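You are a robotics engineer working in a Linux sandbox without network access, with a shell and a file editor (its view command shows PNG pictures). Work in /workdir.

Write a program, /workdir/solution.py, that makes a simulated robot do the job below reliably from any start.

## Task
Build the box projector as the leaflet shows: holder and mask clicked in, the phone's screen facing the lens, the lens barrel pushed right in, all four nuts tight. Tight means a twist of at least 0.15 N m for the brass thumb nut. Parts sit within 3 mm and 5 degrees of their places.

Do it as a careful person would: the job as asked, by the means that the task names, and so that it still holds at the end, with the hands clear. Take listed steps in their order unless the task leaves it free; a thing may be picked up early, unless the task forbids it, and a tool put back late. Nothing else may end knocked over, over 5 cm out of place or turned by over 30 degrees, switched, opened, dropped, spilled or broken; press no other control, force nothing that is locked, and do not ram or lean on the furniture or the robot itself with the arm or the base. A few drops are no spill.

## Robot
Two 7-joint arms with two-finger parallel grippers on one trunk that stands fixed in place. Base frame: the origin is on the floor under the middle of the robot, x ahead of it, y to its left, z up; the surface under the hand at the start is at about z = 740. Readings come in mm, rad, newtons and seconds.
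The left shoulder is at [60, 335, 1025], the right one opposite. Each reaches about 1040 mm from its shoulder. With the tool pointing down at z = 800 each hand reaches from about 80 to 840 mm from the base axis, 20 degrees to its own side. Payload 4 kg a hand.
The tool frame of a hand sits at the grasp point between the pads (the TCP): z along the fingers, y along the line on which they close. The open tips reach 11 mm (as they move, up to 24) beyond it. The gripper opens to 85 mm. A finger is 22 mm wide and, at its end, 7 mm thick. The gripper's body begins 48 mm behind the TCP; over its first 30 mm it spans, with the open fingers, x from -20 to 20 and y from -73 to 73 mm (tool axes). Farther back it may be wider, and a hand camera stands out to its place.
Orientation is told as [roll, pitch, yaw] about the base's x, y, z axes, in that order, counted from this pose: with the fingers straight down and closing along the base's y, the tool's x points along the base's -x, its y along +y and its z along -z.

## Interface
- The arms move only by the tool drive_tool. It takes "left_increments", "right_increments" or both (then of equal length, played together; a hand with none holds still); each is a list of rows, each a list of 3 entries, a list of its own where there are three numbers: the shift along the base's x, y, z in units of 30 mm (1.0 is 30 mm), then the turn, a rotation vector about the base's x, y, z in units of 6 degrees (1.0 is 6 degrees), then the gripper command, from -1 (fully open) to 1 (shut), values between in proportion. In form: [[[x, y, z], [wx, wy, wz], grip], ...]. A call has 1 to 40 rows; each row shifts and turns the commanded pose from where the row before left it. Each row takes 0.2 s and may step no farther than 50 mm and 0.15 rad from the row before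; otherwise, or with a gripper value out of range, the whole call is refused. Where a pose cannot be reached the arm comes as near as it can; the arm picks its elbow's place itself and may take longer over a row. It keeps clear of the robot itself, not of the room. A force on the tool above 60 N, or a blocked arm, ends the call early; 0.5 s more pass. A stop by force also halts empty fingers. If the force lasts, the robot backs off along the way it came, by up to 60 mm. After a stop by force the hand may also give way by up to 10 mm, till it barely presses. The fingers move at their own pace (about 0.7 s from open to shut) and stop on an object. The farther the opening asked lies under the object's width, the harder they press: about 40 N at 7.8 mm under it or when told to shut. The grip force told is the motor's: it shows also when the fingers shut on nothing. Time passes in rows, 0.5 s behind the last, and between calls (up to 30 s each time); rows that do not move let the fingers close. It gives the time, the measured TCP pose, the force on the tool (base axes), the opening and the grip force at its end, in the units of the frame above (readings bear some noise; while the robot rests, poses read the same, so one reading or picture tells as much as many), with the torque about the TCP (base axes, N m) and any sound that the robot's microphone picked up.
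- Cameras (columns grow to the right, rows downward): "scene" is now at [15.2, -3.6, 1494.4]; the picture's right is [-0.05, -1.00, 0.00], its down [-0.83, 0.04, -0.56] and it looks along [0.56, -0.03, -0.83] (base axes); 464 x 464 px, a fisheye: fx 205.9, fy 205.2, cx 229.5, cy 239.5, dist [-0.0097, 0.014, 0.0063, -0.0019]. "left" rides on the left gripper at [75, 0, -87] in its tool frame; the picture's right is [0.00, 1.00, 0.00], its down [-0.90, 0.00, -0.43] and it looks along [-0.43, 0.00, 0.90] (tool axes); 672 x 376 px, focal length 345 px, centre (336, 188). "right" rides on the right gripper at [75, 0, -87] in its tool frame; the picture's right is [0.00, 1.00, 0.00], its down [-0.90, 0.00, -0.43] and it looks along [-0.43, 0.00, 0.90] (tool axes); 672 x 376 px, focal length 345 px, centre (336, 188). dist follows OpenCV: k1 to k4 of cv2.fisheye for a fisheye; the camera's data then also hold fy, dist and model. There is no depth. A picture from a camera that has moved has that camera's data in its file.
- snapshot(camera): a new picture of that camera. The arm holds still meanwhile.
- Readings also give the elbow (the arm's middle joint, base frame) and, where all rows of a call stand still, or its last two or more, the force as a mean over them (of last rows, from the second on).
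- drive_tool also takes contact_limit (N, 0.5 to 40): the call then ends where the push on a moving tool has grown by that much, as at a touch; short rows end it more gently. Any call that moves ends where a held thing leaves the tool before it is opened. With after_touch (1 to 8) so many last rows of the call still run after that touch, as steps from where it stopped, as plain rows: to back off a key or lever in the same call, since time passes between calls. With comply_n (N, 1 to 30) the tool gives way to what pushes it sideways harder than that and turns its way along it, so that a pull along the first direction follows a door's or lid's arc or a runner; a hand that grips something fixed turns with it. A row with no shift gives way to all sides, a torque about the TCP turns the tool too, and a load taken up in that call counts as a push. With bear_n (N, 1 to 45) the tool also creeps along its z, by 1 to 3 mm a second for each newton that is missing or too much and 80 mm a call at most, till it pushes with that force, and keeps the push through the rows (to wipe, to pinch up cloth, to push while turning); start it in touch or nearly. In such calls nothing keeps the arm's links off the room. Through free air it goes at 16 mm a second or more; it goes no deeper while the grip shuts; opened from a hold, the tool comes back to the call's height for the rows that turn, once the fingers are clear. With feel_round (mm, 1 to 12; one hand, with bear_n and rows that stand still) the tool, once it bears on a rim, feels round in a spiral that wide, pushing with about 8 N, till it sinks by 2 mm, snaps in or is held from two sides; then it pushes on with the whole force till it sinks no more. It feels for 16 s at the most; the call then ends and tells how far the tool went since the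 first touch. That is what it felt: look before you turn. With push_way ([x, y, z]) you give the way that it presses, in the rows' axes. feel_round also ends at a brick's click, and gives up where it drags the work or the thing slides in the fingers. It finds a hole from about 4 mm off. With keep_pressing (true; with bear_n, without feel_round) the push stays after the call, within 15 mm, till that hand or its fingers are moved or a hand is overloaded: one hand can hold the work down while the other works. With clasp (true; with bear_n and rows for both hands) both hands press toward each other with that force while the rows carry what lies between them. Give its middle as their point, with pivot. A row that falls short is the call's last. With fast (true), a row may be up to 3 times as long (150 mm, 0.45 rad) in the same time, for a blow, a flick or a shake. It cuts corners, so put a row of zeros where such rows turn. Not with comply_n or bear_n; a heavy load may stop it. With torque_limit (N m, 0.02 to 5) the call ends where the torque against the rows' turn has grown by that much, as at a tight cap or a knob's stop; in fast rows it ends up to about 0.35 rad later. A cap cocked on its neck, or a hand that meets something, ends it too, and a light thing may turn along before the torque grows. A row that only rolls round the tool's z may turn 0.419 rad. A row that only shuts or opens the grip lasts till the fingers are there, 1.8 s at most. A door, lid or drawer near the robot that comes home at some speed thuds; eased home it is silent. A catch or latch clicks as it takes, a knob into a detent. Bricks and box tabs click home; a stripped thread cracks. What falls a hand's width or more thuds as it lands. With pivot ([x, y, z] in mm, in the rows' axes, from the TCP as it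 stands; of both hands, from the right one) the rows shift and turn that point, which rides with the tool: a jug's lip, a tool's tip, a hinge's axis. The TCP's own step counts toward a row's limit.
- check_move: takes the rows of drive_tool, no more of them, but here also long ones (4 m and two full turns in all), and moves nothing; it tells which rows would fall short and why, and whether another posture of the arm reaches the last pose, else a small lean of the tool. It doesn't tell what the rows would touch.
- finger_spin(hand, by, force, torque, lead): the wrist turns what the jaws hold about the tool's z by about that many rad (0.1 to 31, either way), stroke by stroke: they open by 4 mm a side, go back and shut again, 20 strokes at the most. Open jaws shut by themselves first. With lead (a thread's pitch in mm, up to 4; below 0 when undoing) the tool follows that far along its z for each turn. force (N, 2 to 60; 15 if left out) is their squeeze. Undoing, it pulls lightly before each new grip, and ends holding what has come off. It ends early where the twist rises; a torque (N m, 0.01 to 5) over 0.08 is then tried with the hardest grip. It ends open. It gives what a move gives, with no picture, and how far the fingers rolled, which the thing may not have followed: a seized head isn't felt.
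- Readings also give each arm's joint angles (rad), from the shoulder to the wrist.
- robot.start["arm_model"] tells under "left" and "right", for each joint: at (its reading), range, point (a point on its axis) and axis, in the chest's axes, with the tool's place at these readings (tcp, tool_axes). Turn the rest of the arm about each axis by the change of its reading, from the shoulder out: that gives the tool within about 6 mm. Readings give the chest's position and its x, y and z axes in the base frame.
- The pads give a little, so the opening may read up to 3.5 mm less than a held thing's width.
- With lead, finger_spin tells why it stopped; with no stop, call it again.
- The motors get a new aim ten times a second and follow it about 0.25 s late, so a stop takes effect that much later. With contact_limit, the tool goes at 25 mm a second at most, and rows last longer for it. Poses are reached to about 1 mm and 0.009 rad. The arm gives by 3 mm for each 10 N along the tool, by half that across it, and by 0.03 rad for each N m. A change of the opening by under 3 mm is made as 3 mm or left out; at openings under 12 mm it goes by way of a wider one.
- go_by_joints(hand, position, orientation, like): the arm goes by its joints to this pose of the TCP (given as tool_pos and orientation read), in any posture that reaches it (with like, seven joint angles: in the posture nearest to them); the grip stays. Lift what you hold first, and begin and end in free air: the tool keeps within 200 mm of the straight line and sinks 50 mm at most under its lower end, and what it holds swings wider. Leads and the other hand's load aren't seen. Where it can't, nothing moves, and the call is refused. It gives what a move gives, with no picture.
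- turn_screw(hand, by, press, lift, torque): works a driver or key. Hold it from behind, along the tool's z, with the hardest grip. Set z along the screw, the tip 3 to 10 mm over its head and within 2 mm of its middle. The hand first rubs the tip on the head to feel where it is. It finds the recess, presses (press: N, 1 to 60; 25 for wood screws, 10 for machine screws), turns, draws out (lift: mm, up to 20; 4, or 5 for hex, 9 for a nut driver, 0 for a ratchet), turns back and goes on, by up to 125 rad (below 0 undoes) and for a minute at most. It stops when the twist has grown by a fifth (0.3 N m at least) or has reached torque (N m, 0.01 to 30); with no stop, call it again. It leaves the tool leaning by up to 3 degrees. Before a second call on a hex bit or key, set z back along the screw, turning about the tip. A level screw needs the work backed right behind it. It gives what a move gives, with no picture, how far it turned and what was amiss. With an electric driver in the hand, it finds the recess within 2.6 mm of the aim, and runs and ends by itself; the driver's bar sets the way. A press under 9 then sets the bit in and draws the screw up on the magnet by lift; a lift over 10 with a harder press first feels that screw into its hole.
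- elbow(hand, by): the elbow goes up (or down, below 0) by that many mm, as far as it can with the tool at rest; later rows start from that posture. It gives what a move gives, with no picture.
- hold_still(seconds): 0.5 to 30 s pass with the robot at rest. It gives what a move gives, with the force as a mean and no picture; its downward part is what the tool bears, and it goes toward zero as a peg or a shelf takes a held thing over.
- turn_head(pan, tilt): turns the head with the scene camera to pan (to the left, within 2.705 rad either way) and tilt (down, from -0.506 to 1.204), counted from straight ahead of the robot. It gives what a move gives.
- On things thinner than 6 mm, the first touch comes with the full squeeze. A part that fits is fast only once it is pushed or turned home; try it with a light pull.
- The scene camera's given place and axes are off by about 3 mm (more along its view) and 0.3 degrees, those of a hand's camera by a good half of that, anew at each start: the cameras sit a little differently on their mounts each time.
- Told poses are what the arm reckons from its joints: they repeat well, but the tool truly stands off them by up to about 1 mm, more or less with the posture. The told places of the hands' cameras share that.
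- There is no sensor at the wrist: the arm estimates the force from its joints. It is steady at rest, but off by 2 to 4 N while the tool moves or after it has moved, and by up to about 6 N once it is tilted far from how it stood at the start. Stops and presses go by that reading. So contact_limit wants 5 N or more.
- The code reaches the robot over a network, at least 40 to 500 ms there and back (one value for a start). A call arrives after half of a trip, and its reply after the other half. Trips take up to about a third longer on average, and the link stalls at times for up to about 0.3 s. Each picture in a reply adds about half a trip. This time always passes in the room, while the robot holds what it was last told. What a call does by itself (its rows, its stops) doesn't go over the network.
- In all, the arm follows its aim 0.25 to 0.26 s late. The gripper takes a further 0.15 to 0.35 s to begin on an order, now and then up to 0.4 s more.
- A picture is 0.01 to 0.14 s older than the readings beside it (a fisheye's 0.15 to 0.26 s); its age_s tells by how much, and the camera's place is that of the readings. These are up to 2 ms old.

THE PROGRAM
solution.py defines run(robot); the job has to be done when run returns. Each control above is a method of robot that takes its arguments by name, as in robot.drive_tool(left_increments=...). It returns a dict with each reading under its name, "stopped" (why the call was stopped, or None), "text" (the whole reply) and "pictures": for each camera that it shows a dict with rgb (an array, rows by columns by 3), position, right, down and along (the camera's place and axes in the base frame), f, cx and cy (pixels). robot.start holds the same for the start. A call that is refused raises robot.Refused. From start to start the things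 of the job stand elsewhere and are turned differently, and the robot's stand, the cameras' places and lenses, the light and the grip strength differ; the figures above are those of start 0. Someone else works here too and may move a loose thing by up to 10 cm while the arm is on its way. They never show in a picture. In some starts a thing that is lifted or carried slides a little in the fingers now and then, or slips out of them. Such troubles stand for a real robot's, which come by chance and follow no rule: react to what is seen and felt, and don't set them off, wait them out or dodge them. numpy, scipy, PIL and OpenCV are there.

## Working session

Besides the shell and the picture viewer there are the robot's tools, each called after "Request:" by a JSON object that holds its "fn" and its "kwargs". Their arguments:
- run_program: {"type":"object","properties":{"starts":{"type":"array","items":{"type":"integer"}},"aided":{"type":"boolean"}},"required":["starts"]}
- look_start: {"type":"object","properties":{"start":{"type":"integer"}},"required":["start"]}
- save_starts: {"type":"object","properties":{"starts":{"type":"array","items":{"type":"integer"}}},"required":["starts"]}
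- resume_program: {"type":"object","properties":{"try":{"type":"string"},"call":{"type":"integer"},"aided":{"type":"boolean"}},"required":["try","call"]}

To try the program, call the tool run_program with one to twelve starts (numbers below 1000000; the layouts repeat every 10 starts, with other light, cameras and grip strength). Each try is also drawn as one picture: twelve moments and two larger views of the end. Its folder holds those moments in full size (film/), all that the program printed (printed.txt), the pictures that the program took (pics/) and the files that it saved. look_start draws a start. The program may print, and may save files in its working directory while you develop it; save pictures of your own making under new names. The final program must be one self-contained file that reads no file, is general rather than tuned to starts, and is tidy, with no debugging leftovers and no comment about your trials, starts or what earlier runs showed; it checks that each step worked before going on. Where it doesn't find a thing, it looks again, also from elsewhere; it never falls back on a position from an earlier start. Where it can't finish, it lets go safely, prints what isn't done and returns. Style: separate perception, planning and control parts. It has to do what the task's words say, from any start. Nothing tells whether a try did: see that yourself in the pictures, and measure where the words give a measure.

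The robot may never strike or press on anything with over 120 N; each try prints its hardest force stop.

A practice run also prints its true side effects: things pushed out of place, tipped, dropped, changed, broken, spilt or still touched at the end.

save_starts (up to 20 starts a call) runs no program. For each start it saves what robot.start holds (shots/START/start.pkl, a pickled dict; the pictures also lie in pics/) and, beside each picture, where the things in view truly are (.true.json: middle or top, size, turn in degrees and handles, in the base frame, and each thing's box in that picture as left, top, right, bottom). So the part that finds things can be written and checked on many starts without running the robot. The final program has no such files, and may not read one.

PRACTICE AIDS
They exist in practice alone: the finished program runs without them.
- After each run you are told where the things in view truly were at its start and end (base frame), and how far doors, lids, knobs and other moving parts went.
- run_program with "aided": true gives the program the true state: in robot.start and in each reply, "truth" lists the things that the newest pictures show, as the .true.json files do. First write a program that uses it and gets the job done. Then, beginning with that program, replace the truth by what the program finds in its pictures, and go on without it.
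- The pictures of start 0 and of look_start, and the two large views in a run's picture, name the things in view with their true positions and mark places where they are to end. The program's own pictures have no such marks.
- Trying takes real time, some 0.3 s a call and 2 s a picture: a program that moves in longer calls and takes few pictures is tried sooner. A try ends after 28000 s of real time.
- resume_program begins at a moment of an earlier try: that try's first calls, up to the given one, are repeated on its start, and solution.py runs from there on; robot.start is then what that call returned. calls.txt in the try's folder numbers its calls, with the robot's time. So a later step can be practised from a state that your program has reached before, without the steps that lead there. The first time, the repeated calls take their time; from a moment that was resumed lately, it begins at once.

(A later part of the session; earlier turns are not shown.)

```bash
cd /workdir/dev; wc -l s*.py; cat s1_geometry.py
```

```text
  266 s1_geometry.py
  253 s2_kit.py
  516 s3_perception.py
  350 s4_planning.py
  158 s5_control.py
  528 s6_job.py
 2071 total
"""Builds the box projector with two arms. Lengths are mm, poses are 4 x 4 matrices."""
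import collections
import contextlib
import dataclasses
import functools
import itertools
import math
import re
from dataclasses import dataclass, field

import cv2
import numpy as np
from scipy import ndimage
from scipy.spatial.distance import cdist
from scipy.spatial.transform import Rotation

# ======================================================================================
# Geometry
# ======================================================================================

X, Y, Z = np.eye(3)
TOOL_DOWN = np.diag([-1.0, 1.0, -1.0])


class Trouble(Exception):
    """A step did not work."""


class Gone(Trouble):
    """A part is not where it was, on the table or in the fingers."""


def unit(v):
    return v / np.maximum(np.linalg.norm(v, axis=-1, keepdims=True), 1e-9)


def turn(axis, degrees):
    return Rotation.from_rotvec(np.asarray(axis, float) * math.radians(degrees)).as_matrix()


def pose_of(place=(0, 0, 0), axes=None):
    pose = np.eye(4)
    pose[:3, 3] = place
    if axes is not None:
        pose[:3, :3] = axes
    return pose


def inverse(pose):
    return pose_of(-pose[:3, :3].T @ pose[:3, 3], pose[:3, :3].T)


def apply(pose, points):
    return np.asarray(points, float) @ pose[:3, :3].T + pose[:3, 3]


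def shifted(pose, shift):
    return pose_of(pose[:3, 3] + shift, pose[:3, :3])


def turned(pose, rotation, about=None):
    """The pose turned in the room about a point (its own origin if none is given)."""
    about = pose[:3, 3] if about is None else about
    return pose_of(about + rotation @ (pose[:3, 3] - about), rotation @ pose[:3, :3])


def nudged(pose, change, axes=np.eye(3)):
    """The pose after a shift (mm) and a turn (degrees) that are given along the axes."""
    rotation = Rotation.from_rotvec(axes @ np.radians(change[3:])).as_matrix()
    return pose_of(pose[:3, 3] + axes @ change[:3], rotation @ pose[:3, :3])


def difference(pose, start):
    """The shift (mm) and turn (degrees) that lead from start to pose."""
    rotation = Rotation.from_matrix(pose[:3, :3] @ start[:3, :3].T).as_rotvec()
    return np.r_[pose[:3, 3] - start[:3, 3], np.degrees(rotation)]


def apart(a, b):
    change = difference(a, b)
    return np.linalg.norm(change[:3]), np.linalg.norm(change[3:])


def between(start, end, step=10.0, angle=5.0):
    """Poses along the straight way from start (left out) to end."""
    change = difference(end, start)
    count = max(1, math.ceil(max(np.linalg.norm(change[:3]) / step, np.linalg.norm(change[3:]) / angle)))
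    changes = np.arange(1, count + 1)[:, None] / count * change
    poses = np.tile(start, (count, 1, 1))
    poses[:, :3, 3] += changes[:, :3]
    poses[:, :3, :3] = Rotation.from_rotvec(np.radians(changes[:, 3:])).as_matrix() @ start[:3, :3]
    return list(poses)


def along(poses, step=10.0, angle=5.0):
    """Poses along the straight ways from one pose to the next."""
    return np.array([poses[0], *(p for a, b in zip(poses, poses[1:]) for p in between(a, b, step, angle))])


def tool_axes(yaw, tilt):
    """Fingers down, then tilted about the closing line (camera upward) and turned about z."""
    return turn(Z, yaw) @ turn(Y, tilt) @ TOOL_DOWN


def box(x, y, z):
    """A box from three ranges; a single number stands for a width about zero."""
    return np.array([(-r / 2, r / 2) if np.isscalar(r) else sorted(r) for r in (x, y, z)], float).T


def outline(corners, step=2.5):
    """Points and directions along a closed line."""
    corners = np.asarray(corners, float)
    pieces = []
    for a, b in zip(corners, np.roll(corners, -1, axis=0)):
        count = max(1, round(np.linalg.norm(b - a) / step))
        share = (np.arange(count)[:, None] + 0.5) / count
        pieces.append(np.c_[a + share * (b - a), np.tile(unit(b - a), (count, 1))])
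    return np.vstack(pieces)


def rectangle(x, y, z, step=2.5):
    (x0, y0, _), (x1, y1, _) = box(x, y, 0)
    return outline([(x0, y0, z), (x1, y0, z), (x1, y1, z), (x0, y1, z)], step)


def circle(centre, diameter, axis=2):
    count = int(np.clip(diameter * 1.5, 16, 64))
    angle = np.arange(count) * 2 * np.pi / count
    u, v = np.eye(3)[(axis + 1) % 3], np.eye(3)[(axis + 2) % 3]
    cos, sin = np.cos(angle)[:, None], np.sin(angle)[:, None]
    return np.c_[centre + diameter / 2 * (cos * u + sin * v), cos * v - sin * u]


def sharp_edges(boxes, step=2.5):
    """Points and directions along those edges of the boxes that are edges of their union."""
    boxes = np.array(boxes)
    found = []
    for corners, w in itertools.product(boxes, range(3)):
        u, v = (w + 1) % 3, (w + 2) % 3
        length = corners[1, w] - corners[0, w]
        count = max(1, round(length / step))
        for i, j in itertools.product((0, 1), repeat=2):
            points = np.zeros((count, 3))
            points[:, w] = corners[0, w] + (np.arange(count) + 0.5) * length / count
            points[:, u], points[:, v] = corners[i, u], corners[j, v]
            filled = 0
            for du, dv in itertools.product((-0.05, 0.05), repeat=2):
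                probe = (points + du * np.eye(3)[u] + dv * np.eye(3)[v])[:, None]
                filled += ((probe > boxes[:, 0]) & (probe < boxes[:, 1])).all(2).any(1)
            found.append(np.c_[points, np.tile(np.eye(3)[w], (count, 1))][filled == 1])
    return np.vstack(found)


def faces(boxes, step=7.0):
    """Points and outward normals on the faces of the boxes."""
    found = []
    for corners, w, side in itertools.product(boxes, range(3), (0, 1)):
        counts = np.maximum(np.round((corners[1] - corners[0]) / step), 1).astype(int)
        counts[w] = 1
        shares = (np.indices(counts).reshape(3, -1).T + 0.5) / counts
        shares[:, w] = side
        found.append(np.c_[corners[0] + shares * (corners[1] - corners[0]), np.tile(np.eye(3)[w] * (2 * side - 1), (len(shares), 1))])
    return np.vstack(found)


def disc_boxes(diameter, height):
    """Boxes that fill most of a cylinder about z."""
    return [box(diameter * math.cos(a), diameter * math.sin(a), height) for a in np.radians([15, 35, 55, 75])]


def corners_of(boxes):
    picks = np.array(list(itertools.product((0, 1), repeat=3)))
    return np.asarray(boxes)[:, picks, np.arange(3)].reshape(-1, 3)


def parting(offsets, axes, halves, other_halves):
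    """The gaps of pairs of boxes along the turned boxes' axes and across pairs of edges."""
    own = axes.transpose(0, 2, 1)
    crossed = np.cross(np.eye(3)[None, :, None], own[:, None]).reshape(-1, 9, 3)
    lines = np.concatenate([own, crossed], 1)
    length = np.linalg.norm(lines, axis=2)
    gap = (np.abs(lines @ offsets[..., None]) - np.abs(lines) @ other_halves[..., None]
           - np.abs(lines @ axes) @ halves[..., None])[..., 0]
    return np.where(length > 0.01, gap / np.maximum(length, 0.01), -np.inf).max(1)


class Solid:
    """Boxes in a frame of their own."""

    def __init__(self, boxes, pose):
        self.boxes = np.array(boxes)
        self.pose = pose
        self.back = inverse(pose)
        self.centres = self.boxes.mean(1)
        self.halves = (self.boxes[:, 1] - self.boxes[:, 0]) / 2
        low, high = self.boxes[:, 0].min(0), self.boxes[:, 1].max(0)
        self.middle, self.extent = (low + high) / 2, (high - low) / 2

    def corners(self, pose=np.eye(4)):
        return apply(pose @ self.pose, corners_of(self.boxes))

    def gap(self, other, ways, enough=25.0):
        """The least gap to the other solid while this one is carried through the poses; below 0 in overlap."""
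        local = other.back @ ways @ self.pose
        axes, places = local[:, :3, :3], local[:, :3, 3]
        rough = np.abs(axes @ self.middle + places - other.middle) - np.abs(axes) @ self.extent - other.extent
        near = rough.max(1) < enough
        if not near.any():
            return enough
        axes, places = axes[near], places[near]
        turned_over = axes.transpose(0, 2, 1)
        offsets = (self.centres @ turned_over + places[:, None])[:, :, None] - other.centres
        gaps = (np.abs(offsets) - (self.halves @ np.abs(turned_over))[:, :, None] - other.halves).max(3)
        k, m, n = np.nonzero(gaps < enough)
        if len(k) == 0:
            return enough
        finer = parting(offsets[k, m, n], axes[k], self.halves[m], other.halves[n])
        return min(enough, np.maximum(gaps[k, m, n], finer).min())

    def entries(self, eye, rays, slack=0.0):
        """How many times its own length each ray runs from the eye until it meets the solid; infinite if it misses."""
        eye = apply(self.back, eye)
        rays = self.back[:3, :3] @ rays.T
        rays[np.abs(rays) < 1e-6] = 1e-6
        a = (self.boxes[:, 0] + slack - eye).T[:, :, None] / rays[:, None]
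        b = (self.boxes[:, 1] - slack - eye).T[:, :, None] / rays[:, None]
        enter, leave = np.minimum(a, b).max(0), np.maximum(a, b).min(0)
        return np.where((enter < leave) & (leave > 0), enter, np.inf).min(0)

    def hides(self, points, eye, slack=0.3):
        """Which of the points cannot be seen from the eye."""
        return self.entries(eye, points - eye, slack) < 1


# The gripper, in the tool frame.

CAMERA_AT = np.array([75.0, 0.0, -87.0])
CAMERA_ALONG = np.array([-0.43, 0.0, 0.903])
FULL_OPENING = 85.0


def tip_reach(opening):
    """How far the tips stand beyond the TCP; they swing forward as they shut."""
    return math.sqrt(57.5 ** 2 - (opening / 2 - 5.7) ** 2) - 33.0


@functools.cache
def finger_boxes(opening):
    tip, half = tip_reach(opening), opening / 2
    boxes = []
    for side in (-1, 1):
        for width, inner, outer, rear, front in ((22, 0, 7.5, 39, 0), (27, 1, 14, 48, 26), (27, 3, 22, 54, 33),
                                                 (27, 10, 32, 60, 41)):
            boxes.append(box(width, (side * (half + inner), side * (half + outer)), (tip - rear, tip - front)))
        for share in np.linspace(0, 1, 5):
            y, z = 13.2 + share * (half - 5.7), -77.5 + share * (tip + 33)
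            boxes.append(box(39, (side * (y - 7), side * (y + 7)), (z - 7, z + 7)))
    return boxes


def hand_boxes(opening):
    knuckles = max(opening / 2 + 31, 62)
    return finger_boxes(opening) + [
        box(28, 2 * knuckles, (-92, tip_reach(opening) - 58)), box(44, 90, (-80, -62)),
        box(76, 60, (-150, -80)), box(60, 86, (-150, -80)), box(92, 70, (-340, -150)), box(70, 92, (-340, -150)),
        box((64, 100), 48, (-116, -80)), box((30, 70), 12, (-125, -100)), box((30, 74), 100, (-195, -148))]
```

```bash
cd /workdir/dev; cat s2_kit.py
```

```text
# ======================================================================================
# The kit: its parts, and their places in the frame of the base plate
# (origin in the middle of its top, x along the arrow, z up)
# ======================================================================================

class Shape:
    """Boxes for bulk, patches of colour, and edges to look for: point, direction, brighter side (0: either)."""

    def __init__(self, boxes, paint, edges=None, drums=()):
        self.boxes = np.array(boxes)
        self.corners = corners_of(boxes)
        self.paint = paint
        self.edges = edges if edges is not None else lit(sharp_edges(boxes))
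        self.drums = drums

    def edges_from(self, eye):
        """The fixed edges and the flanks of the drums (axis, diameter, middle, length) as the eye sees them."""
        edges = [self.edges]
        for axis, diameter, middle, length in self.drums:
            line = np.eye(3)[axis]
            toward = (eye - middle) * (1 - line)
            cos = diameter / 2 / max(np.linalg.norm(toward), 1e-6)
            steps = np.linspace(-0.4, 0.4, max(5, int(length / 2.5)))[:, None] * length * line
            for side in (-1, 1) if cos < 0.9 else ():
                out = cos * unit(toward) + side * math.sqrt(1 - cos ** 2) * np.cross(line, unit(toward))
                edges.append(np.c_[middle + diameter / 2 * out + steps, np.tile([*line, 0], (len(steps), 1))])
        return np.vstack(edges)


def lit(edges, inside=0):
    return np.c_[edges, np.full(len(edges), inside)]


def around(centre, width):
    return centre - width / 2, centre + width / 2


SIGNS = list(itertools.product((-1, 1), repeat=2))
RODS = [(98.0 * a, 70.0 * b) for a, b in SIGNS]
ROD_TOP, BOARD_TOP, TABLE_TOP = 87.0, -12.0, -21.0
ARROW = [(40, -4), (62, -4), (62, -11), (78, 0), (62, 11), (62, 4), (40, 4)]
TABLE = box(1200, (-365, 600), (TABLE_TOP - 100, TABLE_TOP))
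BOARD = box(900, (-100, 200), (TABLE_TOP, BOARD_TOP))
HALF_TURNS = [np.eye(3), turn(X, 180), turn(Y, 180), turn(Z, 180)]
END_FOR_END = [np.eye(3), turn(Z, 180)]


def base_shape():
    holes = [rectangle(around(x, 20.8), around(y, 20.8), 0) for x, y in RODS]
    holes += [rectangle(around(-62, 12), around(y, 12), 0, 2) for y in (-36, 36)]
    holes += [rectangle(around(12, 5.3), 56, 0), outline([(x, y, 0) for x, y in ARROW])]
    rods = [box(around(x, 6), around(y, 6), (0, ROD_TOP)) for x, y in RODS]
    edges = np.vstack([lit(rectangle(228, 172, 0, 4), 1), lit(np.vstack(holes), -1)])
    return Shape([box(228, 172, (BOARD_TOP, 0)), *rods], {"red": faces([box((42, 70), 6, (-1, 0))])}, edges)


def holder_shape():
    boxes = [box(26, 96, (-7.5, -1.5))]
    for side in (-1, 1):
        boxes += [box((side * 7.1, side * 13), 96, (-1.5, 15.5)), box(11.6, around(36 * side, 11.6), (-15.5, -7.5))]
    return Shape(boxes, {"teal": faces(boxes)})


def mask_shape():
    boxes = [box(5, 120, (-32, -18)), box(5, 120, (28, 40)), box(5, 55.6, (-40, -32))]
    boxes += [box(5, (side * 41, side * 60), (-18, 28)) for side in (-1, 1)]
    return Shape(boxes, {"grey": faces(boxes)})


def post_shape():
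    corners = [box((a * 3.8, a * 10), (b * 3.8, b * 10), 80) for a, b in SIGNS]
    edges = sharp_edges([*corners, box(11, 11, 80)], 2.0)
    flared = (np.abs(edges[:, 2]) < 39) & (np.abs(edges[:, :2]).min(1) < 9)
    bore = [rectangle(6.8, 6.8, z, 2.0) for z in (-40, 40)]
    return Shape([box(20, 20, 80)], {"brown": faces([box(20, 20, 80)])}, lit(np.vstack([edges[~flared], *bore])))


def rounded(length, height, radius, x):
    """The outline of a plate across x with round corners."""
    arc = [(math.cos(a), math.sin(a)) for a in np.radians([0, 45, 90])]
    return outline([(x, a * (length / 2 - radius * (1 - c)), b * (height / 2 - radius * (1 - s)))
                    for a, b in ((1, 1), (-1, 1), (-1, -1), (1, -1)) for c, s in arc[::a * b]], 3.0)


def plate_faces(width, length, height):
    patches = faces([box(width, length - 8, height - 8)])
    return patches[patches[:, 3] != 0]


def plate_shape(width, length, height, radius, paint, boxes=(), edges=()):
    cuts = [(0, 2 * radius), (0.6 * radius, 0.6 * radius), (2 * radius, 0)]
    return Shape([box(width, length - dy, height - dz) for dy, dz in cuts] + list(boxes), paint,
                 np.vstack([*(lit(rounded(length, height, radius, x)) for x in around(0, width)), *edges]),
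                 [(0, 2 * radius, (0, a * (length / 2 - radius), b * (height / 2 - radius)), width) for a, b in SIGNS])


def panel_shape(length, colour, boxes=(), edges=()):
    return plate_shape(4, length, 76, 3, {colour: plate_faces(4, length, 76)}, boxes, edges)


def lens_panel_shape():
    rims = [lit(circle((x, 0, 0), 61, 0)) for x in (-7, 7)]
    return panel_shape(128, "red", [b[:, ::-1] for b in disc_boxes(61, 14)], rims)


def phone_shape():
    sides = plate_faces(8, 124, 58)
    paint = {"dark": sides[sides[:, 3] > 0], "pale": sides[sides[:, 3] < 0]}
    return plate_shape(8, 124, 58, 7, paint, edges=[lit(rounded(119.6, 53.6, 5, 4), -1)])


def barrel_shape():
    boxes = [b[:, ::-1] for b in disc_boxes(50, (-24, 10)) + disc_boxes(57, (10, 24))]
    rims = [circle((-24, 0, 0), 50, 0), circle((10, 0, 0), 57, 0), circle((24, 0, 0), 57, 0)]
    return Shape(boxes, {"grey": faces(boxes)}, lit(np.vstack(rims)), [(0, 50, (-7, 0, 0), 34), (0, 57, (17, 0, 0), 14)])


def lid_shape():
    rim = rectangle(224, 168, -8, 4)
    rim = rim[(np.abs(rim[:, 0]) < 106) | (np.abs(rim[:, 1]) < 78)]
    holes = [circle((x, y, -8), 7.5) for x, y in RODS]
    handle = box(60, 18, (-8, 12))
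    return Shape([box(224, 168, (-12, -8)), handle], {"red": faces([handle])},
                 np.vstack([lit(rim, 1), lit(np.vstack(holes), -1), lit(sharp_edges([handle], 3.0))]))


def nut_shape():
    rims = [circle((0, 0, z), diameter) for z, diameter in ((7, 24.3), (-3.4, 24.3), (7, 6.0), (-7, 6.0))]
    boxes = disc_boxes(24.6, (-4, 7)) + disc_boxes(16, 14)
    return Shape(boxes, {"brass": faces(boxes)}, lit(np.vstack(rims)), [(2, 24.6, (0, 0, 1.5), 11)])


@dataclass
class Grip:
    """The jaws close along an axis of the part, on a point; the tips reach one of the bites beyond it."""
    axis: int
    width: float
    point: tuple
    bites: tuple
    cost: float = 0.0


@dataclass(eq=False)
class Kind:
    """A sort of part. rests: how it may be set down between two grasps, the most useful way first."""
    name: str
    shape: Shape
    symmetries: list
    grips: list
    count: int = 1
    racks: list = field(default_factory=list)
    rests: list = field(default_factory=list)

    def racked(self, pose):
        return any(apart(pose, rack)[0] < 6 and abs(pose[:3, 0] @ rack[:3, 0]) > 0.995 for rack in self.racks)


def plate_grips(width, height, bite, offsets):
    return [Grip(0, width, (0, side * y, height), (bite,), (y / 25) ** 2) for y in offsets for side in (-1, 1)[:1 + (y > 0)]]


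def in_rack(x, y, z, yaw=-90):
    return pose_of((x, y, z), turn(Z, yaw))


def spins(axis, step, flips=(np.eye(3),)):
    return [turn(axis, angle) @ flip for flip in flips for angle in range(0, 360, step)]


BASE = base_shape()
HOLDER = Kind("holder", holder_shape(), END_FOR_END,
              plate_grips(26, 8, 7, (0, 14, 28)) + [Grip(2, 23, (0, y, 4), (8, 5), 1) for y in (0, -12, 12)],
              rests=[np.eye(3), turn(X, 90)])
PHONE = Kind("phone", phone_shape(), [np.eye(3)], plate_grips(8, 18, 9, (0, 15, 30, 45)), racks=[in_rack(105, 155, 17)])
MASK = Kind("mask", mask_shape(), END_FOR_END, plate_grips(5, 34, 9, (0, 15)), racks=[in_rack(365, -68, 29)])
POST = Kind("post", post_shape(), spins(Z, 90, HALF_TURNS[:2]),
            [Grip(0, 20, (0, 0, z), bites, cost) for z, bites, cost in ((27, (10,), 0), (20, (7, 5), 0.5), (5, (7, 5), 1))],
            4, rests=[np.eye(3)])
BLUE = Kind("blue panel", panel_shape(184, "blue"), HALF_TURNS, plate_grips(4, 27, 10, (0, 20, 40)), 2,
            [in_rack(335, 132, 26), in_rack(335, 176, 26)])
RED = Kind("plain red panel", panel_shape(128, "red"), HALF_TURNS, plate_grips(4, 27, 10, (0, 15)), racks=[in_rack(365, 86, 26)])
LENS = Kind("lens panel", lens_panel_shape(), END_FOR_END, plate_grips(14, 27, 10, (0,)), racks=[in_rack(365, 15, 26)])
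BARREL = Kind("lens barrel", barrel_shape(), spins(X, 30), [Grip(1, 57, (25, 0, 0), (7,))], racks=[in_rack(225, -49, 21)])
LID = Kind("lid", lid_shape(), END_FOR_END, [Grip(1, 18, (0, 0, 5), (7,))], rests=[np.eye(3)])
NUT = Kind("nut", nut_shape(), spins(Z, 15), [Grip(1, 24.5, (0, 0, 1), (4.5,)), Grip(1, 24.5, (0, 0, 1), (1,), 2)],
           4, rests=[np.eye(3)])
KINDS = [LID, HOLDER, PHONE, MASK, BLUE, LENS, RED, BARREL, NUT, POST]


@dataclass(eq=False)
class Seat:
    """A place for a part. It goes in against `way` over the last `depth` mm, and is pushed home with `force`.
    The last `snap` mm end in a click, the last `thread` mm are screwed, a `pocket` has to be felt for.
    tilt: how far the tool may lean meanwhile."""
    kind: Kind
    pose: np.ndarray
    depth: float = 0.0
    force: float = 0.0
    way: np.ndarray = field(default_factory=Z.copy)
    tilt: float = 80.0
    snap: float = 0.0
    thread: float = 0.0
    pocket: bool = False

    def height_of(self, pose):
        """How far a part is from home along the way in; infinite if it is off that way."""
        offset = (pose - self.pose)[:3, 3]
        return offset @ self.way if np.linalg.norm(np.cross(offset, self.way)) < 6 and offset @ self.way > -5 else np.inf


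def leaflet_steps():
    """The seats, in the leaflet's order."""
    corners = [(98, 70), (-98, 70), (98, -70), (-98, -70)]
    return [Seat(HOLDER, pose_of((-62, 0, 7.3)), 8, 24, tilt=31, snap=7),
            Seat(PHONE, pose_of((-62, 0, 35.5)), 17, 10),
            Seat(MASK, pose_of((12, 0, 32)), 8, 24, tilt=31, snap=1),
            *(Seat(POST, pose_of((x, y, 37)), 90, 10, tilt=31, pocket=True) for x, y in corners),
            *(Seat(BLUE, pose_of((0, y, 38), turn(Z, 90)), 77, 10) for y in (70, -70)),
            Seat(LENS, pose_of((98, 0, 38)), 77, 10),
            Seat(RED, pose_of((-98, 0, 38)), 77, 10),
            Seat(BARREL, pose_of((95, 0, 38)), 34, 7, X),
            Seat(LID, pose_of((0, 0, 89)), 10, 10, tilt=31),
            *(Seat(NUT, pose_of((x, y, 88)), 6, 6, tilt=1, thread=5) for x, y in corners)]


def freeing_step(kind, pose):
    """The first move that takes a part away from where it is."""
    for seat in leaflet_steps():
        if seat.kind is kind and seat.height_of(pose) < seat.depth:
            return (seat.depth + 14 - seat.height_of(pose)) * seat.way
    return 24 * Z


def fixtures():
    """The table, the parts board with its racks, and the leaflet."""
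    racks = [box((-123, -27), around(150, 26), (BOARD_TOP, -3.5)), box(around(365, 100), around(-68, 22), (BOARD_TOP, -3.5)),
             box(around(105, 136), around(155, 25), (BOARD_TOP, 7)), box(around(225, 44), around(-47, 42), (BOARD_TOP, 2))]
    racks += [box(around(-244 - 56 * k, 32), around(-60, 32), (BOARD_TOP, -4)) for k in range(4)]
    for x, y, half in ((335, 132, 87), (335, 176, 87), (365, 86, 59), (365, 15, 59)):
        racks += [box(around(x + side * half, 21), around(y, 21), (BOARD_TOP, 4)) for side in (-1, 1)]
    racks += [box((a * 90, a * 122), (b * 62, b * 94), (BOARD_TOP, -4)) for a, b in SIGNS]
    leaflet = Solid([box(424, (0, 30), (-8, 298))], pose_of((-8, 217, -11), turn(X, -29.5)))
    return [*(Solid(boxes, np.eye(4)) for boxes in ([TABLE], [BOARD], racks)), leaflet]


def floor_at(points):
    """The height of the table, the board or the base plate under the points."""
    def over(corners):
        return ((points[..., :2] > corners[0, :2]) & (points[..., :2] < corners[1, :2])).all(-1)

    return np.where(over(BASE.boxes[0]), 0.0, np.where(over(BOARD), BOARD_TOP, TABLE_TOP))
```

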